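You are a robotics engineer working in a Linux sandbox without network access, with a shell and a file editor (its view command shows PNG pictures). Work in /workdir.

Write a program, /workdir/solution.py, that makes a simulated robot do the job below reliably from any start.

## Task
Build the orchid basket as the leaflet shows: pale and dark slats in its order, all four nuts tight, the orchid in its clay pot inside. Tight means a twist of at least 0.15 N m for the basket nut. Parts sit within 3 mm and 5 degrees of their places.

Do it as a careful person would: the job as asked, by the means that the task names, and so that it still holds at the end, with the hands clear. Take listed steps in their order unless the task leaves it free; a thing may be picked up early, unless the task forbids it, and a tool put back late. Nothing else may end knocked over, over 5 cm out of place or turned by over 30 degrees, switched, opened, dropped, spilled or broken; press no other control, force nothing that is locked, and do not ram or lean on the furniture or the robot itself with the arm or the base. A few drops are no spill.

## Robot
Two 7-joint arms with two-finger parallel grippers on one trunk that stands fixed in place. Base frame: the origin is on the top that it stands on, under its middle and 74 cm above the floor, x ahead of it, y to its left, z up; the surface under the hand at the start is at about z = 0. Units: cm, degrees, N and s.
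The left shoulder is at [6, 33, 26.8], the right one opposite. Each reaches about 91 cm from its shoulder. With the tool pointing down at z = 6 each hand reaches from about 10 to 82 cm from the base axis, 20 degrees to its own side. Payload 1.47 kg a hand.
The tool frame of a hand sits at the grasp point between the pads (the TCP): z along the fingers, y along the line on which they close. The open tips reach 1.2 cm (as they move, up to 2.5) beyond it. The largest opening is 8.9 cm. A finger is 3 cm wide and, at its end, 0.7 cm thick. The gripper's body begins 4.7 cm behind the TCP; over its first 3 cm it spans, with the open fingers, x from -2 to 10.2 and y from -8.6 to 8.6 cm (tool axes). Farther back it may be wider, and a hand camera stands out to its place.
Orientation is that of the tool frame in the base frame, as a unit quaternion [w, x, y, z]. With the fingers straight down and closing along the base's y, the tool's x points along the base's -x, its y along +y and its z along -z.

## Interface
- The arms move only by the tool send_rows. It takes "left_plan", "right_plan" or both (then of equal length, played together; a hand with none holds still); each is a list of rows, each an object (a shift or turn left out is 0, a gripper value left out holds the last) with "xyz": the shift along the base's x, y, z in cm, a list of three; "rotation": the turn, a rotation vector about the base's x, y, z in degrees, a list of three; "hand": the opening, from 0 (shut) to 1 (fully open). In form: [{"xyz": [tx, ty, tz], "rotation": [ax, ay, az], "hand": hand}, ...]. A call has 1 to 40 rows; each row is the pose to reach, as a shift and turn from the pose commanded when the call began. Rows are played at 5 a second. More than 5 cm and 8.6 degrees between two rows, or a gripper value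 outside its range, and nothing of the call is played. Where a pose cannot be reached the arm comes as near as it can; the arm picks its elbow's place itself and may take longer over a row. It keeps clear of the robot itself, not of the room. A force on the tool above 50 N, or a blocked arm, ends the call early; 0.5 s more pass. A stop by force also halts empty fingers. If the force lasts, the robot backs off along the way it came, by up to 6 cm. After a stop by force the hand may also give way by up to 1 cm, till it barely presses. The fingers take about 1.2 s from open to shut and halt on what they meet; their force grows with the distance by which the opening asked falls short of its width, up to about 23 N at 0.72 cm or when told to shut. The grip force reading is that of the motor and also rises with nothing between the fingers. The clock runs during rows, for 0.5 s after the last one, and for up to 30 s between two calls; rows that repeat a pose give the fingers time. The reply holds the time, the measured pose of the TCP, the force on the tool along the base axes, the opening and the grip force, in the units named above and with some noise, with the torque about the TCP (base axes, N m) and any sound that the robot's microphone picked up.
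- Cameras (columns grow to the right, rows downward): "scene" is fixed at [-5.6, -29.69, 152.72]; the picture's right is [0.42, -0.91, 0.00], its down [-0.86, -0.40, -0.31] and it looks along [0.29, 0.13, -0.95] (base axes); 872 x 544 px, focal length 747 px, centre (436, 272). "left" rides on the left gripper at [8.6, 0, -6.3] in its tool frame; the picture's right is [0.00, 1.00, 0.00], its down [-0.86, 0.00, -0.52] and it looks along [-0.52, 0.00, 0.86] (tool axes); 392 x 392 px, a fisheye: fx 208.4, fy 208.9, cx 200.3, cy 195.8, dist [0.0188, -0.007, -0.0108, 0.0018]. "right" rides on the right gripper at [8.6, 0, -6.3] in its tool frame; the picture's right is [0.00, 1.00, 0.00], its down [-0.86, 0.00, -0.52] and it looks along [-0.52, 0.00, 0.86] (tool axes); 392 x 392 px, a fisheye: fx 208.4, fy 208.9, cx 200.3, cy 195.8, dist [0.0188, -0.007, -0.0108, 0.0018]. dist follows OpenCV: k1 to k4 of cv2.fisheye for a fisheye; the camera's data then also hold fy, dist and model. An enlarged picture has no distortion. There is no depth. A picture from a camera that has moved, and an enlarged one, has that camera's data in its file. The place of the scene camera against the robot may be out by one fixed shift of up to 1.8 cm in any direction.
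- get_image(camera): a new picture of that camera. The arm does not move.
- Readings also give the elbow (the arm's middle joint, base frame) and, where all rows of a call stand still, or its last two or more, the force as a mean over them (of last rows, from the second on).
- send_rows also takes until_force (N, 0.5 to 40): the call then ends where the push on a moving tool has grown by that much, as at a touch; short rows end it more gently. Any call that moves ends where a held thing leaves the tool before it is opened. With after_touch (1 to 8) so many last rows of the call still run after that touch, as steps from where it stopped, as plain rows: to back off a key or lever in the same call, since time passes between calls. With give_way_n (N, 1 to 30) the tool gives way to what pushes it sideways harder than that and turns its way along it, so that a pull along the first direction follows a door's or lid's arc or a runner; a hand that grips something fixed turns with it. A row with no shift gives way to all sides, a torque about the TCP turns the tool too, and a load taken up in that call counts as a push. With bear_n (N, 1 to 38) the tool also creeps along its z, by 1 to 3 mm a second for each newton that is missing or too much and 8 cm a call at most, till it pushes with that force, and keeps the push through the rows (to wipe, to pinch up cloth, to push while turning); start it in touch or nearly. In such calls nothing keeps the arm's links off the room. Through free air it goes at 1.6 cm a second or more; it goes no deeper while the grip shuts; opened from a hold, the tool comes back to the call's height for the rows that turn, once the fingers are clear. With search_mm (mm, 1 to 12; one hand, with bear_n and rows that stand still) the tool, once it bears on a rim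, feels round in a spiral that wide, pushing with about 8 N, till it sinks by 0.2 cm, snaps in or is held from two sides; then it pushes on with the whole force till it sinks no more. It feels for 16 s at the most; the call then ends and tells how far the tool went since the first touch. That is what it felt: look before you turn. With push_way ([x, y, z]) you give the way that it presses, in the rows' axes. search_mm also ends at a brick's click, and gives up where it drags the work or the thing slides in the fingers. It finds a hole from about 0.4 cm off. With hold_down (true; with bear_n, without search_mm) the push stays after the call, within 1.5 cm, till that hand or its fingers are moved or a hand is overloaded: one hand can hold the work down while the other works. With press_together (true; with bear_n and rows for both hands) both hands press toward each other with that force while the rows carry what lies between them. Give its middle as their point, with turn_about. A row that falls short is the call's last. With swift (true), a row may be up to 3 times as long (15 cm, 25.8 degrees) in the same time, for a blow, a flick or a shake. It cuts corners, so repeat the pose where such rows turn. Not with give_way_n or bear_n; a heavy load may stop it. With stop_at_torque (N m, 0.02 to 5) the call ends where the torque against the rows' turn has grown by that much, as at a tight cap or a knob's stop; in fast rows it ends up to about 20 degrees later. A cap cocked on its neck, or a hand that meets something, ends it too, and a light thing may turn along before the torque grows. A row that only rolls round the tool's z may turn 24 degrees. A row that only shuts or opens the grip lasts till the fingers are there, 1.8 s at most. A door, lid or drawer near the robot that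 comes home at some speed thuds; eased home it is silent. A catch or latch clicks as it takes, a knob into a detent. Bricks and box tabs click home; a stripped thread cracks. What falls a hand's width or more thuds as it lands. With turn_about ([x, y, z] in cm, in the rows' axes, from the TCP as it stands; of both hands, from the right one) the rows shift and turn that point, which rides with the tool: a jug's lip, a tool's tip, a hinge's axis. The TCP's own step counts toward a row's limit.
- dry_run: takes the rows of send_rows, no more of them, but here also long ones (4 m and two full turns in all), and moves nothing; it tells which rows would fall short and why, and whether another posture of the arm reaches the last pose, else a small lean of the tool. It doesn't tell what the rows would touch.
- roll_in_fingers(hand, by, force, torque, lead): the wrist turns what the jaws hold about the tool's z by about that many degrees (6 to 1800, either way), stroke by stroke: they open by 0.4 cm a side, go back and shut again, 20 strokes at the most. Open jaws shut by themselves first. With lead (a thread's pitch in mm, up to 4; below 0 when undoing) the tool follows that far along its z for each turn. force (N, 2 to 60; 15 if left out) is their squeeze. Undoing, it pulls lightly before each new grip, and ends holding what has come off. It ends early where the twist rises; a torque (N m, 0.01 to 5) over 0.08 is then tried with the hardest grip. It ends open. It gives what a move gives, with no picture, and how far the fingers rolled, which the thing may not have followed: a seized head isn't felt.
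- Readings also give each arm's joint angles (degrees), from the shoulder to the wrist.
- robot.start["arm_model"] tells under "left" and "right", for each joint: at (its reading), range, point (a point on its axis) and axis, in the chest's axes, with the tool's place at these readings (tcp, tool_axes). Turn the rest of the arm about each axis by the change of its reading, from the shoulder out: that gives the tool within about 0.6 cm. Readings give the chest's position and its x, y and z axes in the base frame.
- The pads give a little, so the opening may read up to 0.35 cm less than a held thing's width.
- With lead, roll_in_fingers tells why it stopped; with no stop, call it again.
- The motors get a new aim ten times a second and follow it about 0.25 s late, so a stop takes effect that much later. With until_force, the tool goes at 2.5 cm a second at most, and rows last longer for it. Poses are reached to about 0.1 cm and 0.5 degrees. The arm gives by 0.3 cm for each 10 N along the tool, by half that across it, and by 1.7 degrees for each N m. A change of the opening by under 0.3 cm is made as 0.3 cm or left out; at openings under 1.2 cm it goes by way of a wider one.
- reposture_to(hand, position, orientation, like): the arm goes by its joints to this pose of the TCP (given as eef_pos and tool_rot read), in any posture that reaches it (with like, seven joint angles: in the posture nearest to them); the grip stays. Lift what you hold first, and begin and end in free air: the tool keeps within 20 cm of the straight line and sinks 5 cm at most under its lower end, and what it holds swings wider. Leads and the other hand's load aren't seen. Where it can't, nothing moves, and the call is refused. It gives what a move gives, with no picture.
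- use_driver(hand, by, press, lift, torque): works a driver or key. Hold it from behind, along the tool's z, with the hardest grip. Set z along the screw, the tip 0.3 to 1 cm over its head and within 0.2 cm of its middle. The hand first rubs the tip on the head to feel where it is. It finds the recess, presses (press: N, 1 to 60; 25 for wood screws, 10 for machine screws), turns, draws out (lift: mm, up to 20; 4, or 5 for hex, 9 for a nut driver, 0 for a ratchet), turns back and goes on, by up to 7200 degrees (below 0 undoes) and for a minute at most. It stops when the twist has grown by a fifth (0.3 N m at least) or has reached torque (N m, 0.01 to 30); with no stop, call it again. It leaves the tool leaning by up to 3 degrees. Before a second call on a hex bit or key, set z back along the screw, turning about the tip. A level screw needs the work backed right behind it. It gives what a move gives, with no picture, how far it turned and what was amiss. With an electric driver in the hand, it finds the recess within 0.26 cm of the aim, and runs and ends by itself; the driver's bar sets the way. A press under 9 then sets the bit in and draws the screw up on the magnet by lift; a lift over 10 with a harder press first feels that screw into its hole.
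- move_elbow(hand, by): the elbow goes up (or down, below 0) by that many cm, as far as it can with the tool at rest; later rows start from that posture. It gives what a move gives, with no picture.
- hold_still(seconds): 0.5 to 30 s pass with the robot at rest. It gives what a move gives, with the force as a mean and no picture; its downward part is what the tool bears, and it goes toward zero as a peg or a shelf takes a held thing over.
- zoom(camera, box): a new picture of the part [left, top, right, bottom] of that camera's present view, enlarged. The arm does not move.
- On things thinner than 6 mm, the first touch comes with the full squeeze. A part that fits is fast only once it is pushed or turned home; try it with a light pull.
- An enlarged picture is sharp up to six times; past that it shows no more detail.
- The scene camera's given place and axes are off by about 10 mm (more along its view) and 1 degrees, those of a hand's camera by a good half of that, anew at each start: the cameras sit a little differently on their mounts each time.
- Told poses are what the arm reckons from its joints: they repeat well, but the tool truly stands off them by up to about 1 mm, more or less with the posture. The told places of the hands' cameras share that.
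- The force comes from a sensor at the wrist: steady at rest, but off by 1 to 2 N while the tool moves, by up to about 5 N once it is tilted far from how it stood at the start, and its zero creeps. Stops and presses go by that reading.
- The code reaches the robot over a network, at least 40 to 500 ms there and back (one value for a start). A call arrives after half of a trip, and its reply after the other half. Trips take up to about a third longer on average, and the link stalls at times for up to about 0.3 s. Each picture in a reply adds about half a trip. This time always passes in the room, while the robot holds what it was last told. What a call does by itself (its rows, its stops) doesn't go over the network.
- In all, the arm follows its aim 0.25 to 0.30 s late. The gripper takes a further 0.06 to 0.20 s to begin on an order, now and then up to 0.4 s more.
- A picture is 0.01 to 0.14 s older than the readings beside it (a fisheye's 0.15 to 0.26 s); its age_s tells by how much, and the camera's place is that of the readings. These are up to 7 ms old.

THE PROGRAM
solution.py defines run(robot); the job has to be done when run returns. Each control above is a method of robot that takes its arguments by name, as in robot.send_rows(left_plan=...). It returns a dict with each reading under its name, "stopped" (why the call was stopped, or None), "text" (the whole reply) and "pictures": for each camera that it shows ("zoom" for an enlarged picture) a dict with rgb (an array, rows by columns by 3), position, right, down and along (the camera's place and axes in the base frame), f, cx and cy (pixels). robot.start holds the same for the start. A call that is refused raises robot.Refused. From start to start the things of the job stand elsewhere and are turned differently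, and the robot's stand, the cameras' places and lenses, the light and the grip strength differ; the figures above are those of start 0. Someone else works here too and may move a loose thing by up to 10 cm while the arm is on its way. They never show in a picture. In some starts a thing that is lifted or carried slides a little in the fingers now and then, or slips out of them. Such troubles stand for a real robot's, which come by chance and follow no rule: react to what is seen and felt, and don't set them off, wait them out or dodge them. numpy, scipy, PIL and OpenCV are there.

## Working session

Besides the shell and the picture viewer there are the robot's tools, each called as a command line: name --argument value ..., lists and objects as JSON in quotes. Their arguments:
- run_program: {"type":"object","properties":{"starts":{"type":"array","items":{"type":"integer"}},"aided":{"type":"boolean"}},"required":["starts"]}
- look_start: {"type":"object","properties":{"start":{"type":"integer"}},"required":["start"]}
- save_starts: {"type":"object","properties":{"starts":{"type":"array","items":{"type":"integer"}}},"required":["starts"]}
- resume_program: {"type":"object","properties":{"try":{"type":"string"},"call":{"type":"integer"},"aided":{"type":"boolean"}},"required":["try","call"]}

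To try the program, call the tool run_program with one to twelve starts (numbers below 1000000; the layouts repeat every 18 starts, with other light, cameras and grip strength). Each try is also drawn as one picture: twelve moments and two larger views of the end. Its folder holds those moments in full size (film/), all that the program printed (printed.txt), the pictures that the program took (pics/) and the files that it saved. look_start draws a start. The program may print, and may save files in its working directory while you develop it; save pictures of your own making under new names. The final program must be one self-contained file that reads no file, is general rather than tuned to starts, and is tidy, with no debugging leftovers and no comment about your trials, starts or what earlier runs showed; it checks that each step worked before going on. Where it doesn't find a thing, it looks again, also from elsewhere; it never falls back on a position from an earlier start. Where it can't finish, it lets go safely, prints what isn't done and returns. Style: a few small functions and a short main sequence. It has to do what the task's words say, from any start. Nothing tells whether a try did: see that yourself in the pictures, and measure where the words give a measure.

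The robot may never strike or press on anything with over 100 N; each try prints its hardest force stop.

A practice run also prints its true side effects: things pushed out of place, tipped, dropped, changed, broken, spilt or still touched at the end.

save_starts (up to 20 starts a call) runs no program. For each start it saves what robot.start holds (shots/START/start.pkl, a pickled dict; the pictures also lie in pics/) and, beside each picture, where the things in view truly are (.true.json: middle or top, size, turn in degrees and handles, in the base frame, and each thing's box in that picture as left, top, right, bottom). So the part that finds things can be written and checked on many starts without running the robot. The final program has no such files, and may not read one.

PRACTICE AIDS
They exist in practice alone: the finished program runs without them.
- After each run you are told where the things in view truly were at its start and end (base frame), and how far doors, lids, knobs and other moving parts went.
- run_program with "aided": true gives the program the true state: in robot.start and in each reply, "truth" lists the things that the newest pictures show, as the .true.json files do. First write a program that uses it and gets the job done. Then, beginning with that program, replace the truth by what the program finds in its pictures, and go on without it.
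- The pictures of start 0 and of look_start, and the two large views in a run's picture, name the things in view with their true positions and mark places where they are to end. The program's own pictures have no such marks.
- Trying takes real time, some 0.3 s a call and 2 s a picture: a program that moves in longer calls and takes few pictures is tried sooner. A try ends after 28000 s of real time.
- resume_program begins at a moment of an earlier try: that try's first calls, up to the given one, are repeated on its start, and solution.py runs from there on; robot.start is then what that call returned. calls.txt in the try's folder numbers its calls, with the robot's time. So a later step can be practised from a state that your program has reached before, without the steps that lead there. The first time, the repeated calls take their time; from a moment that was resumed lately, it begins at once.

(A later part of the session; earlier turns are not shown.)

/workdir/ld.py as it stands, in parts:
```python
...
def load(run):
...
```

View /workdir/runs/024_start54/film.png

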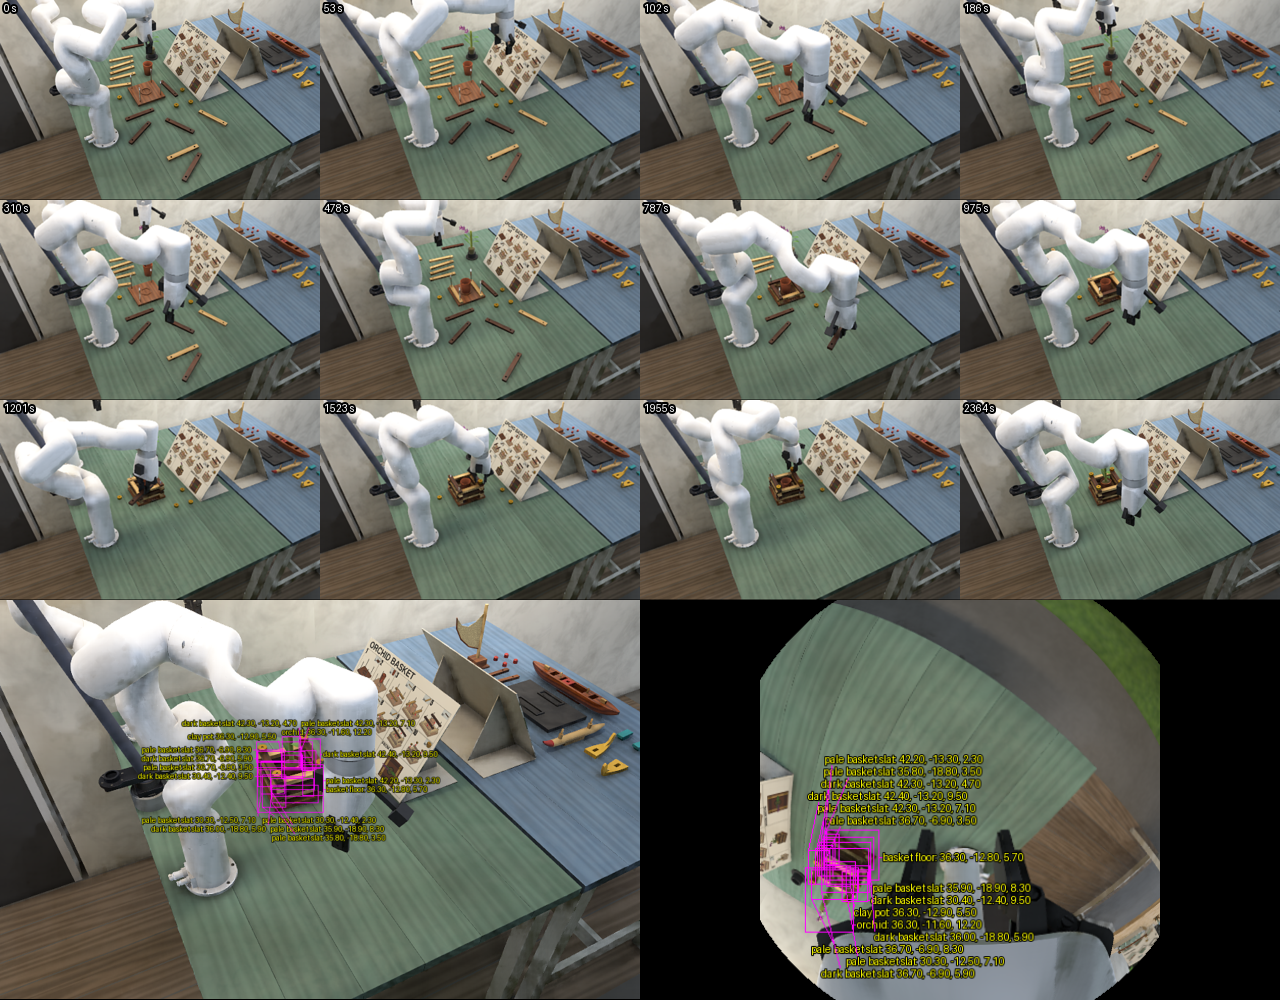

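```bash
cd /workdir && python3 - <<'E'
import pickle,numpy as np
np.set_printoptions(precision=1,suppress=True,linewidth=200)
S=pickle.load(open('shots/4/start.pkl','rb')); print(S['arm_model']['right']['range'])
for run,lo,hi in(('024_start58',586,634),('024_start62',549,594)):
  C=pickle.load(open(f'runs/{run}/calls.pkl','rb'))
  for c in C:
    if lo<=c['n']<=hi and (c['name']=='roll_in_fingers' or 'until_force' in c['kw'] or 'bear_n' in c['kw']):
        r=c['r']; s='right'
        print(c['n'],c['name'][:9],r['t'],r.get(s+'_eef_pos'),np.array(r[s+'_joint angles']),r[s+'_elbow'],r.get(s+'_force'),r.get(s+'_wrist_torque'),r.get(s+'_grip_width'),r.get('fingers rolled'),(r.get('stopped') or '')[:30])
print([k for k in r])
print([ (k,v) for c in C if c['name']=='roll_in_fingers' for k,v in c['r'].items() if not k.startswith(('left','right','chest'))][:30])
E
grep -n "roll_in" runs/024_start58/calls.txt | tail -14 | cut -c1-300
```

```text
[[-175.0, 175.0], [-116.0, 118.0], [-175.0, 175.0], [-3.0, 181.0], [-175.0, 175.0], [-95.0, 178.0], [-175.0, 175.0]]
587 send_rows 1392.0 [27.16, -18.01, 13.7] [ 35.1 -38.2   0.3 166.    0.1  51.1   6.2] [-5.5, -41.0, 53.11] [0.9, -0.3, 0.1] [-0.02, 0.17, 0.04] 2.48 None stopped in row 7 (right hand):
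588 roll_in_f 1412.2 [27.09, -18.1, 13.61] [ -5.9 -49.6  43.5 163.9  36.3  60.9 158.1] [-13.41, -27.39, 48.72] [1.4, -0.7, -0.2] [0.06, 0.26, 0.03] 3.79 360.0 
589 roll_in_f 1441.3 [27.12, -18.08, 13.56] [ -6.6 -50.5  44.7 163.9  37.2  61.1 157.6] [-13.7, -26.98, 48.3] [1.2, -0.4, -0.1] [0.02, 0.23, 0.04] 3.79 360.0 
590 roll_in_f 1470.7 [27.15, -18.08, 13.46] [ -7.5 -50.5  45.6 163.7  37.5  61.4 157.5] [-13.59, -26.6, 48.3] [1.1, -0.5, 0.1] [0.01, 0.22, 0.03] 3.79 360.0 
591 roll_in_f 1500.0 [27.07, -18.08, 13.32] [ -7.5 -50.6  45.9 163.9  37.9  61.2 157.6] [-13.61, -26.62, 48.21] [1.1, -0.5, -0.1] [0.03, 0.22, 0.03] 3.79 360.0 
592 roll_in_f 1529.4 [27.19, -18.06, 13.28] [ -7.7 -50.3  45.9 163.8  38.   60.9 157.7] [-13.51, -26.59, 48.29] [0.6, -0.3, 0.3] [0.0, 0.15, 0.04] 3.79 360.0 
593 roll_in_f 1558.6 [27.15, -18.1, 13.29] [ -7.7 -50.4  45.9 163.9  38.   61.1 158. ] [-13.62, -26.58, 48.3] [1.1, -0.4, 0.4] [0.02, 0.2, 0.02] 3.79 360.0 
594 roll_in_f 1583.0 [27.19, -18.08, 13.31] [ 27.4 -37.9   9.5 166.2   6.   50.5   2.7] [-6.81, -38.61, 53.09] [1.0, -0.2, 0.2] [0.0, 0.19, 0.03] 3.77 47.0 the twist at the wrist rose to
595 roll_in_f 1595.7 [27.21, -18.08, 13.29] [ 27.3 -37.9   9.3 166.2   6.2  50.4   2.4] [-6.69, -38.59, 53.11] [0.7, -0.4, 0.2] [0.02, 0.14, 0.03] 3.77 1.0 the twist at the wrist rose to
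605 send_rows 1618.9 [45.43, -25.95, 10.54] [  6.8  -1.8   3.5 141.4  -0.4  40.4 -19.2] [10.19, -32.2, 56.27] [0.7, -0.6, 0.4] [0.07, 0.12, 0.03] 3.77 None 
608 send_rows 1625.0 [45.38, -26.09, 3.88] [  6.6   8.1   3.2 143.7  -0.6  28.2 -19.9] [15.2, -31.6, 55.11] [0.9, -0.3, 0.3] [-0.01, 0.17, 0.02] 3.77 None 
609 send_rows 1627.2 [45.43, -26.1, 3.0] [  7.    9.7   2.9 143.6  -1.8  26.7 -18.2] [16.0, -31.51, 54.8] [0.7, -0.2, 0.6] [-0.01, 0.15, 0.02] 3.77 None 
618 send_rows 1644.5 [16.71, -23.74, 16.94] [ 39.3 -81.3   1.3 175.5   1.3  85.8  11.7] [-15.91, -50.79, 36.4] [0.9, -0.5, -0.1] [0.03, 0.15, 0.02] 2.44 None 
622 send_rows 1650.6 [16.66, -23.72, 13.69] [ 24.9 -87.5  19.2 181.   19.   85.7  -3.7] [-21.08, -43.59, 33.0] [1.8, -1.9, 1.3] [-0.02, 0.16, 0.03] 2.44 None stopped in row 6 (right hand):
623 roll_in_f 1691.1 [16.52, -23.73, 13.71] [ 19.9 -90.9  25.1 180.8  24.8  88.8  -4.7] [-22.4, -40.92, 31.09] [0.5, -0.3, 0.3] [0.04, 0.14, 0.05] 2.48 145.0 the arm has no room for the st
624 roll_in_f 1731.3 [16.39, -23.71, 13.67] [ 20.6 -90.7  25.4 180.8  24.6  88.9 -27.1] [-22.29, -41.2, 31.2] [0.9, 0.0, 0.1] [-0.02, 0.19, 0.04] 2.48 130.0 the arm has no room for the st
625 roll_in_f 1795.8 [16.38, -23.71, 13.67] [ 30.9 -85.5  14.4 181.1  13.4  84.3 -36.9] [-19.38, -46.7, 34.21] [0.9, -0.7, 0.4] [0.08, 0.17, 0.03] 3.77 280.0 
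626 roll_in_f 1851.4 [16.23, -23.71, 13.51] [ 21.4 -89.2  25.2 180.6  24.2  88.4 -45.4] [-21.99, -41.58, 31.92] [0.9, -0.5, 0.0] [0.05, 0.14, 0.04] 3.77 360.0 
627 roll_in_f 1915.3 [16.2, -23.71, 13.37] [ 25.1 -86.2  20.7 180.9  20.   86.  -35. ] [-21.02, -43.58, 33.7] [0.7, -0.3, -0.2] [-0.01, 0.12, 0.02] 3.68 282.0 
628 roll_in_f 1980.1 [16.14, -23.79, 13.19] [ 22.9 -86.6  22.3 180.9  22.   86.7 -10.7] [-21.48, -42.4, 33.4] [0.6, -0.3, -0.1] [0.01, 0.11, 0.02] 3.77 302.0 
629 roll_in_f 2037.8 [16.19, -23.78, 13.03] [ 20.2 -87.3  24.2 181.   24.4  87.5  -3.2] [-22.0, -41.01, 33.0] [1.0, -0.6, -0.2] [0.09, 0.08, 0.02] 2.48 231.0 the arm has no room for the st
630 roll_in_f 2074.3 [16.11, -23.82, 12.98] [ 33.2 -85.1  10.4 182.2  10.7  83.6 -48.4] [-18.6, -48.0, 34.51] [0.5, -0.7, -0.4] [0.06, 0.13, 0.02] 2.48 65.0 the arm has no room for the st
631 roll_in_f 2075.6 [16.11, -23.82, 12.98] [ 33.2 -85.1  10.4 182.2  10.7  83.6 -48.4] [-18.6, -48.0, 34.51] [0.4, -0.2, -0.3] [0.0, 0.1, 0.02] 2.48 0.0 the wrist has no room to roll
632 roll_in_f 2076.9 [16.11, -23.82, 12.98] [ 33.2 -85.1  10.4 182.2  10.7  83.6 -48.4] [-18.6, -48.0, 34.51] [0.4, -0.1, -0.5] [0.0, 0.11, 0.01] 2.48 0.0 the wrist has no room to roll
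633 roll_in_f 2078.3 [16.11, -23.82, 12.98] [ 33.2 -85.1  10.4 182.2  10.7  83.6 -48.4] [-18.6, -48.0, 34.51] [0.7, -0.2, -0.4] [0.0, 0.14, 0.02] 2.48 0.0 the wrist has no room to roll
634 roll_in_f 2079.8 [16.11, -23.82, 12.98] [ 33.2 -85.1  10.4 182.2  10.7  83.6 -48.4] [-18.6, -48.0, 34.51] [0.5, -0.4, -0.3] [0.04, 0.12, 0.01] 2.48 0.0 the wrist has no room to roll
549 send_rows 1154.9 [24.47, -18.04, 14.37] [ 38.4 -45.6   1.1 168.6   0.3  55.8  11.4] [-7.61, -43.7, 51.0] [-0.3, -1.3, 0.8] [0.17, 0.01, -0.01] 2.46 None stopped in row 5 (right hand):
550 send_rows 1159.1 [24.26, -18.21, 13.64] [ 38.4 -45.9   1.  170.1   0.5  54.3  11.1] [-7.7, -43.68, 51.0] [0.5, -1.2, 0.9] [0.25, -0.02, 0.02] 2.46 None stopped in row 10 (right hand)
551 roll_in_f 1178.5 [24.23, -18.23, 13.49] [ -2.5 -59.5  44.5 167.6  40.6  67.2 159.2] [-17.2, -28.3, 44.9] [-0.2, -1.5, 0.2] [0.22, -0.03, 0.0] 3.74 360.0 
552 roll_in_f 1207.6 [24.21, -18.24, 13.45] [ -2.9 -60.1  45.2 167.6  41.2  67.6 159.3] [-17.41, -28.11, 44.6] [0.3, -1.4, 0.4] [0.21, 0.05, -0.01] 3.74 360.0 
553 roll_in_f 1236.2 [24.21, -18.21, 13.38] [ -3.2 -60.3  45.8 167.5  41.4  67.7 159.4] [-17.39, -27.91, 44.51] [0.2, -1.5, 0.3] [0.22, 0.02, 0.0] 3.74 360.0 
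554 roll_in_f 1264.7 [24.14, -18.24, 13.31] [ -3.2 -60.8  46.4 167.6  41.7  67.8 159.6] [-17.61, -27.9, 44.31] [0.1, -1.2, 0.3] [0.2, 0.0, 0.0] 3.74 360.0 
555 roll_in_f 1293.2 [24.13, -18.22, 13.18] [ -3.4 -60.9  46.9 167.7  42.1  67.7 159.7] [-17.6, -27.8, 44.21] [0.4, -1.7, 0.4] [0.26, 0.05, 0.0] 3.74 360.0 
556 roll_in_f 1322.1 [24.12, -18.26, 13.07] [ -3.7 -60.6  47.2 167.6  42.1  67.8 159.4] [-17.51, -27.61, 44.31] [0.2, -1.8, 0.0] [0.28, 0.02, -0.01] 3.74 360.0 
557 roll_in_f 1343.8 [24.1, -18.25, 13.05] [ 25.8 -46.9  17.2 170.5  13.1  54.5  31. ] [-10.8, -39.38, 50.51] [0.5, -1.5, 0.3] [0.23, 0.07, 0.0] 3.74 11.0 the twist at the wrist rose to
558 roll_in_f 1355.9 [24.1, -18.25, 13.03] [ 25.2 -47.   17.8 170.6  13.9  54.5  33.5] [-11.01, -39.19, 50.4] [0.4, -1.4, 0.4] [0.23, 0.05, -0.01] 3.74 2.0 the twist at the wrist rose to
568 send_rows 1376.0 [44.32, -4.45, 10.47] [ 36.8  11.3  -0.1 124.9  -0.1  43.9   6.9] [14.7, -26.5, 54.5] [0.2, -1.9, 0.1] [0.27, 0.02, -0.01] 3.74 None 
571 send_rows 1381.1 [44.37, -4.6, 3.83] [ 36.3  19.4   0.2 126.9  -0.1  33.7   6.4] [17.78, -24.32, 52.7] [0.8, -1.6, -0.1] [0.24, 0.09, -0.01] 3.74 None 
572 send_rows 1382.9 [44.36, -4.59, 3.06] [ 36.3  20.4   0.2 127.   -0.1  32.6   6.4] [18.18, -24.0, 52.4] [0.5, -1.6, 0.1] [0.25, 0.06, -0.01] 3.74 None 
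581 send_rows 1397.9 [12.22, -17.51, 16.9] [ 65.8 -71.6   2.  173.5   2.   77.9   9.7] [-4.9, -56.79, 41.0] [0.5, -1.3, -0.5] [0.19, 0.06, -0.02] 2.5 None 
588 send_rows 1407.0 [12.39, -17.36, 14.44] [ 66.  -75.    2.6 178.9   2.3  73.5   9.5] [-5.21, -57.5, 39.39] [0.0, -1.9, 0.2] [0.26, 0.02, -0.01] 2.5 None stopped in row 6 (right hand):
589 send_rows 1413.4 [12.15, -17.67, 13.75] [ 66.4 -78.7   3.5 181.    2.8  74.2   9.9] [-5.4, -58.3, 37.7] [0.7, -1.1, 0.3] [0.27, 0.01, 0.02] 2.46 None stopped in row 10 (right hand)
590 roll_in_f 1441.4 [11.91, -17.83, 13.81] [ 48.2 -84.8  26.2 180.1  26.2  80.9  -8.4] [-14.91, -52.9, 34.11] [0.3, -1.5, -0.1] [0.22, 0.03, 0.01] 3.74 360.0 
591 roll_in_f 1491.2 [11.87, -17.75, 13.75] [  53.8  -83.6   21.3  180.8   20.9   78.5 -122.6] [-12.42, -54.89, 34.89] [0.1, -2.1, 0.0] [0.32, 0.01, 0.0] 3.74 360.0 
592 roll_in_f 1493.8 [11.87, -17.79, 13.74] [  53.8  -83.6   21.3  180.8   20.8   78.6 -122.6] [-12.42, -54.89, 34.89] [0.0, -2.3, 0.0] [0.24, -0.04, 0.02] 2.46 0.0 the arm has no room for the st
593 roll_in_f 1496.2 [11.87, -17.79, 13.74] [  53.8  -83.6   21.3  180.8   20.8   78.6 -122.6] [-12.42, -54.89, 34.89] [-0.1, -1.9, 0.2] [0.26, -0.05, 0.01] 2.46 0.0 the arm has no room for the st
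594 roll_in_f 1498.5 [11.87, -17.79, 13.74] [  53.8  -83.6   21.3  180.8   20.8   78.6 -122.6] [-12.42, -54.89, 34.89] [0.2, -1.8, 0.2] [0.25, -0.01, 0.02] 2.46 0.0 the arm has no room for the st
['stopped', 't', 'left_eef_pos', 'left_tool_rot', 'left_force', 'left_mean force', 'left_wrist_torque', 'left_grip_width', 'left_grasp_force', 'left_joint angles', 'left_elbow', 'right_eef_pos', 'right_tool_rot', 'right_force', 'right_mean force', 'right_wrist_torque', 'right_grip_width', 'right_grasp_force', 'right_joint angles', 'right_elbow', 'chest position', 'chest axes', 'fingers rolled', 'strokes']
[('stopped', None), ('t', 1178.5), ('fingers rolled', 360.0), ('strokes', 3), ('stopped', None), ('t', 1207.6), ('fingers rolled', 360.0), ('strokes', 3), ('stopped', None), ('t', 1236.2), ('fingers rolled', 360.0), ('strokes', 3), ('stopped', None), ('t', 1264.7), ('fingers rolled', 360.0), ('strokes', 3), ('stopped', None), ('t', 1293.2), ('fingers rolled', 360.0), ('strokes', 3), ('stopped', None), ('t', 1322.1), ('fingers rolled', 360.0), ('strokes', 3), ('stopped', 'the twist at the wrist rose to the torque asked for'), ('t', 1343.8), ('fingers rolled', 11.0), ('strokes', 2), ('stopped', 'the twist at the wrist rose to the torque asked for'), ('t', 1355.9)]
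594:594 1583.0 s roll_in_fingers
595:595 1595.7 s roll_in_fingers
623:623 1691.1 s roll_in_fingers
624:624 1731.3 s roll_in_fingers
625:625 1795.8 s roll_in_fingers
626:626 1851.4 s roll_in_fingers
627:627 1915.3 s roll_in_fingers
628:628 1980.1 s roll_in_fingers
629:629 2037.8 s roll_in_fingers
630:630 2074.3 s roll_in_fingers
631:631 2075.6 s roll_in_fingers
632:632 2076.9 s roll_in_fingers
633:633 2078.3 s roll_in_fingers
634:634 2079.8 s roll_in_fingers
```

```bash
cd /workdir && cut -c1-250 runs/024_start55/notes.txt | tail -42; echo; cut -c1-250 runs/024_start57/notes.txt | tail -12
```

```text
 668 #313    pick dark right [ 53.55 -34.11   2.7 ] yaw -74.78 tw -73.45 hold 1.50 0.00 cost 22.53 w 0.00 True LOST
 698 #326    pick dark right [ 29.98 -36.29   2.7 ] yaw 11.85 tw 19.65 hold 1.50 0.00 cost 22.51 w 2.02 True 
 700 #328    basket [ 26.73 -16.89] 14.05 0.55
 700 #329    basket [ 26.85 -16.87] 14.13 0.71
 707 #333    aim [ 1.55 -0.01  2.72] 0.76 [1.57 0.01 2.66] -0.17 0.65 1.00 rod [-0.04 -0.05] 0.90
 717 #338    low 8.71 foot 6.05 seat 7.96 [0.1 0.1 0. ] [-0.02  0.01  0.  ]
 720 #341    laid 1.00
 720 #341 layer 4 [ 0.  -6.   6.5]
 749 #354    pick pale right [35.33  1.81  2.7 ] yaw 2.46 tw -47.41 hold 0.00 0.00 cost 21.24 w 2.02 True 
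 752 #357    basket [ 26.91 -16.91] 14.17 0.48
 752 #358    basket [ 26.77 -16.86] 14.18 0.72
 759 #362    aim [-0.07 -0.    2.74] 0.82 [-0.08  0.03  2.67] -0.31 0.66 0.83 rod [ 0.04 -0.08] 1.00
 766 #365    low 9.34 foot 6.67 seat 9.17 [ 0.  -0.1  0. ] [ 0.01 -0.01  0.01]
 770 #368    laid 1.00
 770 #368 layer 4 [0.  6.  6.5]
 799 #380    pick pale right [ 16.84 -64.67   2.7 ] yaw -124.71 tw -53.63 hold 0.00 0.00 cost 21.21 w 2.02 True 
 804 #384    basket [ 26.82 -16.94] 14.16 0.46
 804 #385    basket [ 26.78 -16.88] 14.19 0.80
 811 #389    aim [-0.1  -0.03  2.65] 0.91 [-0.1  -0.01  2.57] -0.25 0.41 1.00 rod [ 0.1  -0.01] 0.90
 818 #392    low 9.22 foot 6.65 seat 9.07 [-0.1  0.1  0.9] [-0.03  0.04  0.  ]
 821 #395    laid 1.00
 821 #395 layer 5 [6.  0.  7.7]
 857 #411    pick pale left [38.38 29.24  2.7 ] yaw 8.16 tw 14.78 hold 0.00 0.00 cost 21.18 w 2.02 True 
 861 #414    basket [ 26.97 -16.88] 14.14 0.25
 861 #415    basket [ 26.81 -16.83] 14.47 0.88
 868 #419    aim [0.   0.02 2.78] 0.84 [0.04 0.04 2.87] -0.66 -0.29 1.00 rod [-0.07 -0.11] 0.80
 876 #423    low 10.46 foot 7.59 seat 10.57 [0.3 0.1 1.2] [-0.11 -0.02  0.01]
 879 #426    laid 1.00
 879 #426 layer 5 [-6.   0.   7.7]
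 883 #428 STOP 428 reposture_to stopped (left hand): the arm was blocked; the commanded pose is now the measured one [30.91, 8.86, 26.39] [25.08, -63.69, 34.01]
 909 #439    pick pale left [26.49 19.13  2.7 ] yaw 1.87 tw 35.93 hold 0.00 0.00 cost 32.06 w 2.02 False 
 911 #440 STOP 440 reposture_to stopped (left hand): the arm was blocked; the commanded pose is now the measured one [28.83, 16.24, 26.55] [25.06, -63.73, 33.99]
 911 #440    spot not reached Thing(kind='pale', place=array([42.  , -8.48,  0.  ]), yaw=270.0, score=1.0) Pose(place=array([28.83, 16.24, 26.55]), yaw=np.float64(-10.796970157538794), lean=np.float64(0.25436678946963376))
 912 #441 STOP 441 reposture_to stopped (left hand): the arm was blocked (forearm on something outside); the commanded pose is now the measured one [29.01, 15.97, 26.62] [25.1, -63.7, 34.0]
 912 #441    spot not reached Thing(kind='pale', place=array([40.  , -4.48,  0.  ]), yaw=315.0, score=1.0) Pose(place=array([29.01, 15.97, 26.62]), yaw=np.float64(-11.139371270796644), lean=np.float64(0.2586929813491495))
 913 #442 STOP 442 reposture_to stopped (left hand): the arm was blocked; the commanded pose is now the measured one [29.31, 15.61, 26.71] [25.09, -63.71, 34.0]
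 913 #442    spot not reached Thing(kind='pale', place=array([ 44.  , -10.48,   0.  ]), yaw=90.0, score=1.0) Pose(place=array([29.31, 15.61, 26.71]), yaw=np.float64(-8.947110949928387), lean=np.float64(0.019825482814984488))
 916 #443 STOP 443 reposture_to stopped (left hand): the arm was blocked (forearm on something outside); the commanded pose is now the measured one [30.44, 14.37, 27.27] [25.1, -63.7, 34.01]
 916 #443    spot not reached Thing(kind='pale', place=array([44.  , -8.48,  0.  ]), yaw=315.0, score=1.0) Pose(place=array([30.44, 14.37, 27.27]), yaw=np.float64(-11.257748276723333), lean=np.float64(0.4304244678821573))
 916 #443 Not done: there is no free spot to set the pale part down
 916 #443    put down pale [26.49 19.13  0.  ] 1.87 0.00
 929 #446    at [ 0.05  0.02 -0.01] True

 783 #412    pick pale right [31.12  6.94  2.7 ] yaw 1.58 tw -56.27 hold 0.00 0.00 cost 20.79 w 1.99 True 
 786 #415    basket [ 39.22 -20.31] 83.74 0.28
 786 #416    basket [ 39.3  -20.06] 84.43 0.93
 792 #420    aim [ 0.02 -0.04  2.79] 0.85 [ 0.06 -0.02  2.81] 0.53 -0.07 0.93 rod [-0.02 -0.02] 0.80
 798 #423    low 10.39 foot 7.58 seat 10.51 [-0.6 -0.1  0.6] [-0.01  0.02  0.01]
 801 #426    laid 1.00
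 801 #426 layer 5 [-6.   0.   7.7]
 801 #426    survey [Thing(kind='pale', place=array([ 64.48, -43.05,   0.  ]), yaw=np.float64(172.0), score=np.float32(0.8763485))]
 855 #451    survey [Thing(kind='pale', place=array([ 64.26, -42.98,   0.  ]), yaw=np.float64(176.0), score=np.float32(0.91399246))]
 919 #483    survey [Thing(kind='pale', place=array([ 64.  , -43.18,   0.  ]), yaw=np.float64(172.0), score=np.float32(0.9269876))]
 978 #513    no plan Thing(kind='pale', place=array([ 63.85, -43.1 ,   0.  ]), yaw=np.float64(352.0), score=np.float32(0.92415273))
 978 #513 Not done: no pale part could be picked up
```

```bash
cd /workdir && grep -n "STOP\|REFUSED\|LOST\|tipped\|not taken\|no plan\|survey \[\|follows\|turning\|orchid\|put down\|not reached" runs/024_*/notes.txt | grep -v "rose to the torque\|no room\|survey {\|sank and bears" | sed 's/runs.024_start//; s/notes.txt:[0-9]*://; s/np.float..//g; s/the commanded pose is now the measured one//' | cut -c1-215
```

```text
54/  40 #14    basket follows [ 35.35 -12.92   0.  ] 0.00 0.99
54/  52 #18    basket follows [ 36.34 -13.36   0.  ] 0.00 0.92
54/  57 #20    basket follows [ 35.27 -13.39   0.  ] 0.00 0.97
54/ 281 #114    put down pot [44.6   3.25  0.  ] 30.00 0.00
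54/ 757 #364 STOP 364 send_rows stopped in row 6 (right hand): the held thing left the tool;  [28.03, 35.44, 33.97] [34.01, -65.46, 25.06]
54/ 757 #364    pick dark right [ 34.05 -65.45   2.7 ] yaw 32.79 tw 81.96 hold 0.00 0.00 cost 21.09 w 0.00 True LOST
54/ 999 #494 STOP 494 send_rows stopped in row 4 (left hand): the arm was blocked (forearm on something outside);  [22.73, 34.0, 8.3] [25.35, -63.31, 33.95]
54/1004 #497    put down pale [40.    2.83  0.  ] 180.00 -35.00
54/1159 #575    put down dark [ 21.88 -37.84   0.  ] 29.70 -15.48
54/1213 #600    put down dark [ 22.06 -37.66   0.  ] 29.96 -11.51
54/2297 #781    cane 0.21 Thing(kind='orchid', place=array([54.39, 18.67,  0.5 ]), yaw=(118.0), score=(0.32582048))
54/2310 #788 STOP 788 send_rows stopped in row 4 (left hand): the held thing left the tool;  [54.48, 18.39, 24.99] [25.43, -63.26, 34.01]
54/2312 #789    pick orchid left [54.53 18.4  18.  ] yaw -62.00 tw -45.26 hold -0.30 0.00 cost 21.69 w 1.01 True LOST
54/2326 #796    cane 0.23 Thing(kind='orchid', place=array([54.48, 18.75,  0.5 ]), yaw=(116.0), score=(0.59741765))
54/2339 #803    pick orchid left [54.61 18.49 18.  ] yaw 116.00 tw 132.63 hold -0.30 0.00 cost 25.52 w 1.12 True 
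54/2354 #811    orchid seated [ 0.03 -0.07  0.05] [0.5 0.  0. ] [0.06 0.07 0.01] [ 58.7  17.4  -2.3  99.9   0.9  62.7 141.9]
54/2357 #814    cane 0.36 Thing(kind='orchid', place=array([ 36.24, -13.07,   2.2 ]), yaw=(86.0), score=(0.57626086))
54/2357 #814    orchid is at (array([-0.1, -0.1, -0. ]), (0.2403381746090929))
54/2357 #815    cane 0.36 Thing(kind='orchid', place=array([ 36.19, -12.97,   2.2 ]), yaw=(86.0), score=(0.56912756))
55/  45 #16    basket follows [ 26.92 -16.86   0.  ] 15.00 0.95
55/ 666 #312 STOP 312 send_rows stopped in row 4 (right hand): the held thing left the tool;  [27.01, 34.08, 33.99] [53.56, -34.1, 9.82]
55/ 668 #313    pick dark right [ 53.55 -34.11   2.7 ] yaw -74.78 tw -73.45 hold 1.50 0.00 cost 22.53 w 0.00 True LOST
55/ 883 #428 STOP 428 reposture_to stopped (left hand): the arm was blocked;  [30.91, 8.86, 26.39] [25.08, -63.69, 34.01]
55/ 911 #440 STOP 440 reposture_to stopped (left hand): the arm was blocked;  [28.83, 16.24, 26.55] [25.06, -63.73, 33.99]
55/ 911 #440    spot not reached Thing(kind='pale', place=array([42.  , -8.48,  0.  ]), yaw=270.0, score=1.0) Pose(place=array([28.83, 16.24, 26.55]), yaw=(-10.796970157538794), lean=(0.25436678946963376))
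55/ 912 #441 STOP 441 reposture_to stopped (left hand): the arm was blocked (forearm on something outside);  [29.01, 15.97, 26.62] [25.1, -63.7, 34.0]
55/ 912 #441    spot not reached Thing(kind='pale', place=array([40.  , -4.48,  0.  ]), yaw=315.0, score=1.0) Pose(place=array([29.01, 15.97, 26.62]), yaw=(-11.139371270796644), lean=(0.2586929813491495))
55/ 913 #442 STOP 442 reposture_to stopped (left hand): the arm was blocked;  [29.31, 15.61, 26.71] [25.09, -63.71, 34.0]
55/ 913 #442    spot not reached Thing(kind='pale', place=array([ 44.  , -10.48,   0.  ]), yaw=90.0, score=1.0) Pose(place=array([29.31, 15.61, 26.71]), yaw=(-8.947110949928387), lean=(0.019825482814984488))
55/ 916 #443 STOP 443 reposture_to stopped (left hand): the arm was blocked (forearm on something outside);  [30.44, 14.37, 27.27] [25.1, -63.7, 34.01]
55/ 916 #443    spot not reached Thing(kind='pale', place=array([44.  , -8.48,  0.  ]), yaw=315.0, score=1.0) Pose(place=array([30.44, 14.37, 27.27]), yaw=(-11.257748276723333), lean=(0.4304244678821573))
55/ 916 #443    put down pale [26.49 19.13  0.  ] 1.87 0.00
56/  49 #16    basket follows [32.42 -9.26  0.  ] 85.00 0.66
56/ 866 #415    put down pale [ 48.   -10.75   0.  ] 90.00 -12.00
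56/2056 #659    cane 0.20 Thing(kind='orchid', place=array([51.44, 16.52,  0.5 ]), yaw=(106.0), score=(0.3200431))
56/2068 #665    pick orchid left [51.52 16.23 18.  ] yaw -74.00 tw -53.76 hold -0.30 0.00 cost 21.36 w 1.15 True 
56/2084 #673    orchid seated [ 0.05 -0.05  0.01] [-1.7  1.2  0.6] [-0.13 -0.27  0.  ] [ 60.9   7.1  -0.6 113.5  -0.3  59.4 -36.8]
56/2087 #676    cane 0.25 Thing(kind='orchid', place=array([30.86, -9.8 ,  2.2 ]), yaw=(84.0), score=(0.3790845))
56/2087 #676    orchid is at (array([ 0.1,  0.1, -0. ]), (0.9983916478471428))
56/2087 #677    cane 0.24 Thing(kind='orchid', place=array([30.96, -9.75,  2.2 ]), yaw=(84.0), score=(0.37042847))
57/ 132 #50 STOP 50 reposture_to stopped (left hand): the arm was blocked (forearm on something outside);  [33.81, 21.16, 29.83] [25.05, -63.74, 34.02]
57/ 257 #107    pick pale right [34.43 -3.95  2.7 ] yaw -8.57 tw -54.21 hold 0.00 0.00 cost 20.70 w 2.88 True LOST
57/ 359 #164 STOP 164 reposture_to stopped (left hand): the arm was blocked (forearm on something outside);  [34.27, 15.2, 26.26] [25.05, -63.79, 34.06]
57/ 384 #176 STOP 176 reposture_to stopped (left hand): the arm was blocked (forearm on something outside);  [34.07, 17.91, 27.02] [25.07, -63.77, 34.06]
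57/ 754 #398 STOP 398 reposture_to stopped (left hand): the arm was blocked (forearm on something outside);  [36.72, 24.14, 32.56] [25.15, -63.68, 33.99]
57/ 801 #426    survey [Thing(kind='pale', place=array([ 64.48, -43.05,   0.  ]), yaw=(172.0), score=(0.8763485))]
57/ 855 #451    survey [Thing(kind='pale', place=array([ 64.26, -42.98,   0.  ]), yaw=(176.0), score=(0.91399246))]
57/ 919 #483    survey [Thing(kind='pale', place=array([ 64.  , -43.18,   0.  ]), yaw=(172.0), score=(0.9269876))]
57/ 978 #513    no plan Thing(kind='pale', place=array([ 63.85, -43.1 ,   0.  ]), yaw=(352.0), score=(0.92415273))
58/  48 #15    basket follows [ 18.67 -15.77   0.  ] 30.00 0.85
58/ 401 #147 STOP 147 send_rows stopped in row 4 (right hand): the held thing left the tool;  [28.07, 35.56, 33.97] [25.72, 7.0, 9.98]
58/ 403 #148    pick pale right [25.73  7.02  2.95] yaw 2.21 tw -61.56 hold -3.22 12.00 cost 30.81 w 0.00 True LOST
58/ 948 #390    put down pale [34.   -7.09  0.  ] 315.00 0.00
58/1066 #437 REFUSED left [ 15.15 -17.78  25.  ] 28.64 -12.00 it found no way there; nothing moved
58/1066 #439 REFUSED left [ 13.53 -16.47  25.  ] 28.64 -12.00 it found no way there; nothing moved
58/1135 #471    put down pale [34.   -7.09  0.  ] 315.00 -12.00
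58/2094 #647 REFUSED right [ 10.91 -29.51  25.  ] 28.00 0.78 it found no way there; nothing moved
58/2094 #649    put down nut [ 45.39 -26.1    0.  ] 30.00 0.78
58/2099 #650 STOP 650 reposture_to stopped (right hand): the force on the tool passed its limit at 124 N (the readings are from after the stop);  [28.06, 35.63, 33.99] [26.16, -23.11, 26.25]
60/  40 #14    basket follows [ 35.87 -12.29   0.  ] 0.00 0.96
60/ 303 #143    put down pale [28.02 -0.06  0.  ] -5.94 0.00
60/ 496 #250    put down pale [ 31.96 -52.98   0.  ] 1.34 0.00
60/ 630 #328    put down pale [ 31.92 -52.79   0.  ] 2.25 0.00
60/1977 #770    survey []
60/2294 #838    cane 0.17 Thing(kind='orchid', place=array([49.07, 17.59,  0.5 ]), yaw=(91.0), score=(0.31698975))
60/2305 #844    pick orchid left [49.08 17.29 18.  ] yaw -89.00 tw -68.96 hold -0.30 0.00 cost 21.59 w 1.17 True 
60/2319 #851    orchid seated [ 0.02 -0.06 -0.01] [ 0.   1.4 -0.3] [-0.18 -0.03  0.  ] [ 56.2  16.4   1.8 101.3  -0.7  62.4 -31.7]
60/2322 #854    cane 0.26 Thing(kind='orchid', place=array([ 35.42, -12.85,   2.2 ]), yaw=(90.0), score=(0.38446626))
60/2322 #854    orchid is at (array([ 0.2 ,  0.15, -0.  ]), (-0.1342554133423448))
60/2322 #855    cane 0.24 Thing(kind='orchid', place=array([ 35.27, -12.9 ,   2.2 ]), yaw=(89.0), score=(0.38033715))
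61/  25 #10    basket follows [33.11 24.41  0.  ] 15.00 0.70
61/ 247 #109    not taken Thing(kind='pale', place=array([30.4 , 61.27,  0.  ]), yaw=(332.0), score=(0.94412297))
61/ 845 #454    put down pale [20.49 37.38  0.  ] 4.80 -12.00
61/ 921 #500    put down pale [20.51 37.4   0.  ] 5.24 -12.00
61/ 963 #517    put down pale [20.    9.52  0.  ] 315.00 -12.00
61/1076 #579    survey [Thing(kind='dark', place=array([ 6.96, 57.57,  0.  ]), yaw=(156.0), score=(0.9595254)), Thing(kind='dark', place=array([10.17, 58.54,  0.  ]), yaw=(152.0), score=(0.6368404))]
61/1133 #605    survey [Thing(kind='dark', place=array([ 6.96, 57.57,  0.  ]), yaw=(156.0), score=(0.9595254)), Thing(kind='dark', place=array([10.17, 58.54,  0.  ]), yaw=(152.0), score=(0.6368404))]
61/2050 #794    put down nut [34.    7.52  0.  ] 30.00 0.00
61/2318 #843    cane 0.22 Thing(kind='orchid', place=array([45.11, 51.95,  0.5 ]), yaw=(91.0), score=(0.32732084))
61/2328 #849    pick orchid left [45.12 51.65 18.  ] yaw -89.00 tw -114.49 hold -0.30 0.00 cost 22.20 w 1.12 True 
61/2341 #857    orchid seated [ 0.05  0.05 -0.07] [ 0.1 -0.5  1.2] [ 0.09  0.01 -0.01] [ 21.8 -40.1  -0.6 156.4  -0.3  63.9 -51.4]
61/2344 #860    cane 0.24 Thing(kind='orchid', place=array([30.82, 23.51,  2.2 ]), yaw=(107.0), score=(0.40673068))
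61/2344 #860    orchid is at (array([ 0.  , -0.05, -0.  ]), (-0.45149700691078465))
61/2344 #861    cane 0.26 Thing(kind='orchid', place=array([30.87, 23.51,  2.2 ]), yaw=(107.0), score=(0.4007021))
62/  41 #14    basket follows [ 18.53 -11.55   0.  ] 85.00 0.83
62/ 939 #441    put down pale [22.    5.05  0.  ] 0.00 -22.00
62/1528 #613    put down nut [44.37 -4.62  0.  ] 30.00 2.57
66/  18 #5    basket follows [27.86 -9.96  0.  ] 0.00 0.87
66/ 527 #247    pick dark right [ 31.97 -23.17   2.95] yaw 2.36 tw -18.37 hold -1.92 12.00 cost 17.03 w 2.93 True LOST
66/ 648 #309 STOP 309 send_rows stopped in row 4 (left hand): the held thing left the tool;  [42.77, 41.84, 9.68] [31.4, -49.82, 34.0]
66/ 650 #310    pick dark left [42.77 41.89  2.7 ] yaw 2.50 tw -11.10 hold -1.50 0.00 cost 22.56 w 0.00 True LOST
66/ 655 #313    not taken Thing(kind='dark', place=array([41.39, 19.38,  0.  ]), yaw=(280.0), score=(0.6725408))
66/ 958 #476    not taken Thing(kind='dark', place=array([43.98, 17.91,  0.  ]), yaw=(104.0), score=(0.6835408))
66/1031 #522    put down dark [ 19.84 -37.78   0.  ] -15.41 -12.00
66/1085 #550    put down dark [ 21.74 -35.8    0.  ] 1.04 -11.52
66/1131 #567    put down dark [28.    5.08  0.  ] 0.00 -12.00
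66/1231 #617 STOP 617 send_rows stopped in row 4 (right hand): the held thing left the tool;  [31.28, 43.75, 33.99] [41.95, -36.78, 13.83]
66/1233 #618    pick nut right [ 41.91 -36.76   3.  ] yaw 0.00 tw 5.98 hold 0.00 0.00 cost 20.57 w 0.00 True LOST
66/1757 #705 STOP 705 send_rows stopped in row 6 (right hand): the held thing left the tool;  [31.28, 43.76, 33.98] [41.91, -36.87, 18.91]
66/1759 #706    pick nut right [ 41.89 -36.85   3.  ] yaw -30.00 tw -23.88 hold 0.00 0.00 cost 21.29 w 0.00 True LOST
66/2364 #788    cane 0.25 Thing(kind='orchid', place=array([49.25, 26.46,  0.5 ]), yaw=(105.0), score=(0.29818606))
66/2378 #796    pick orchid left [49.32 26.17 18.  ] yaw -75.00 tw -66.04 hold -0.30 0.00 cost 21.17 w 1.10 True 
66/2396 #806    orchid seated [0.   0.09 0.01] [ 0.3 -1.2  0. ] [0.15 0.03 0.  ] [ 64.3   5.1  -0.7 116.1   0.1  58.5 -30.6]
66/2399 #809    cane 0.25 Thing(kind='orchid', place=array([ 27.84, -10.68,   2.2 ]), yaw=(86.0), score=(0.39572278))
66/2399 #809    orchid is at (array([ 0.15, -0.1 , -0.  ]), (0.15854599287405335))
66/2399 #810    cane 0.25 Thing(kind='orchid', place=array([ 27.84, -10.68,   2.2 ]), yaw=(86.0), score=(0.40242407))
67/  17 #5    basket follows [25.4  -9.71  0.  ] 85.00 0.92
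67/  67 #25    basket follows [ 25.66 -10.89   0.  ] 85.00 0.89
67/ 736 #393    put down pale [42.   -9.91  0.  ] 270.00 0.00
67/1920 #666    cane 0.24 Thing(kind='orchid', place=array([55.85, 21.1 ,  0.5 ]), yaw=(115.0), score=(0.29320157))
67/1930 #672    pick orchid left [55.97 20.83 18.  ] yaw -65.00 tw -51.32 hold -0.30 0.00 cost 21.60 w 1.12 True 
67/1942 #679    orchid seated [-0.   -0.07  0.08] [ 0.6 -0.2  0.1] [0.08 0.09 0.  ] [ 59.2   4.    6.5 117.4  -0.5  58.6  60.5]
67/1945 #682    cane 0.37 Thing(kind='orchid', place=array([ 25.79, -10.72,   2.2 ]), yaw=(174.0), score=(0.33982977))
67/1945 #682    orchid is at (array([ 0.2,  0. , -0. ]), (-0.4756903860792079))
67/1945 #683    cane 0.35 Thing(kind='orchid', place=array([ 25.89, -10.82,   2.2 ]), yaw=(174.0), score=(0.38696826))
69/   0 #0    basket follows [ 33.99 -10.34   0.  ] 0.00 0.95
69/  47 #17    basket follows [35.12 -9.69  0.  ] 0.00 0.84
69/ 169 #67    basket follows [35.5  -9.72  0.  ] 5.00 0.64
69/ 317 #147    not taken Thing(kind='pale', place=array([22.95, 11.76,  0.  ]), yaw=(12.0), score=(0.91627747))
69/ 604 #302 STOP 302 send_rows stopped in row 4 (right hand): the held thing left the tool;  [29.95, 38.86, 33.98] [32.72, -36.48, 9.79]
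69/ 606 #303    pick dark right [ 32.71 -36.44   2.7 ] yaw 7.37 tw 14.66 hold 0.00 0.00 cost 22.19 w 0.00 True LOST
69/ 899 #469    pick dark right [ 30.46 -31.57   2.7 ] yaw 1.24 tw -2.16 hold -1.50 0.00 cost 24.26 w 2.89 True LOST
69/ 918 #477    pick dark right [ 30.49 -31.56   2.7 ] yaw 1.26 tw -2.15 hold -1.50 0.00 cost 30.26 w 2.89 True LOST
69/1512 #609 STOP 609 send_rows stopped in row 5 (right hand): the held thing left the tool;  [29.95, 39.01, 33.99] [50.89, -23.14, 15.69]
69/1514 #610    pick nut right [ 50.9  -23.11   3.  ] yaw 0.00 tw -12.44 hold 0.00 0.00 cost 20.55 w 0.00 True LOST
69/1559 #631    put down nut on its side [30.    5.92  0.  ] 180.00 64.00
69/1867 #686    put down nut [ 50.   -12.08   0.  ] 90.00 64.00
69/2141 #737    cane 0.25 Thing(kind='orchid', place=array([52.33, 21.27,  0.5 ]), yaw=(101.0), score=(0.28482234))
69/2155 #745 STOP 745 send_rows stopped in row 4 (left hand): the held thing left the tool;  [52.41, 20.98, 25.1] [29.9, -55.93, 34.0]
69/2156 #746    pick orchid left [52.39 20.98 18.  ] yaw -79.00 tw -64.49 hold -0.30 0.00 cost 21.52 w 0.97 True LOST
69/2171 #753    cane 0.28 Thing(kind='orchid', place=array([52.38, 21.18,  0.5 ]), yaw=(98.0), score=(0.5990116))
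69/2182 #759    pick orchid left [52.42 20.88 18.  ] yaw 98.00 tw 112.60 hold -0.30 0.00 cost 24.83 w 1.16 True 
69/2196 #767    orchid seated [-0.02 -0.09  0.05] [-0.4  0.3  1.3] [-0.06 -0.06 -0.06] [ 54.2  10.5   2.5 109.2  -0.6  60.2 143.5]
69/2199 #770    cane 0.22 Thing(kind='orchid', place=array([34.63, -9.68,  2.2 ]), yaw=(89.0), score=(0.56633276))
69/2199 #770    orchid is at (array([ 0.  ,  0.05, -0.  ]), (2.3120934640840574))
69/2199 #771    cane 0.23 Thing(kind='orchid', place=array([34.68, -9.68,  2.2 ]), yaw=(89.0), score=(0.5662531))
71/  15 #6    basket follows [32.58 23.15  0.  ] 75.00 0.94
71/  26 #10    basket follows [33.67 23.85  0.  ] 75.00 0.75
71/  30 #12    basket follows [32.63 23.83  0.  ] 75.00 0.95
71/ 187 #78    basket follows [33.56 22.6   0.  ] 75.00 0.46
71/ 776 #421    put down pale [24.    7.22  0.  ] 0.00 -12.00
71/1461 #597    put down nut [30.    7.22  0.  ] 0.00 0.00
71/1752 #661    put down nut [26.    9.22  0.  ] 330.00 -12.00
71/2013 #708    cane 0.17 Thing(kind='orchid', place=array([46.51, 51.78,  0.5 ]), yaw=(85.0), score=(0.3428413))
71/2025 #715    pick orchid left [46.49 51.48 18.  ] yaw -95.00 tw -119.54 hold -0.30 0.00 cost 22.25 w 1.12 True 
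71/2038 #723    orchid seated [ 0.03 -0.09 -0.03] [0.3 0.  2.9] [-0.01  0.03 -0.02] [ 18.9 -39.5   1.  156.1   0.6  63.4   1.8]
71/2041 #726    cane 0.36 Thing(kind='orchid', place=array([31.23, 23.8 ,  2.2 ]), yaw=(160.0), score=(0.41996717))
71/2041 #726    orchid is at (array([ 0.05, -0.15, -0.  ]), (-2.6338929722372484))
71/2041 #727    cane 0.36 Thing(kind='orchid', place=array([31.28, 23.8 ,  2.2 ]), yaw=(160.0), score=(0.41083276))
71/2041 #727    turning the orchid -2.63
71/2054 #735    cane 0.31 Thing(kind='orchid', place=array([31.23, 23.95,  2.2 ]), yaw=(162.0), score=(0.40611193))
```

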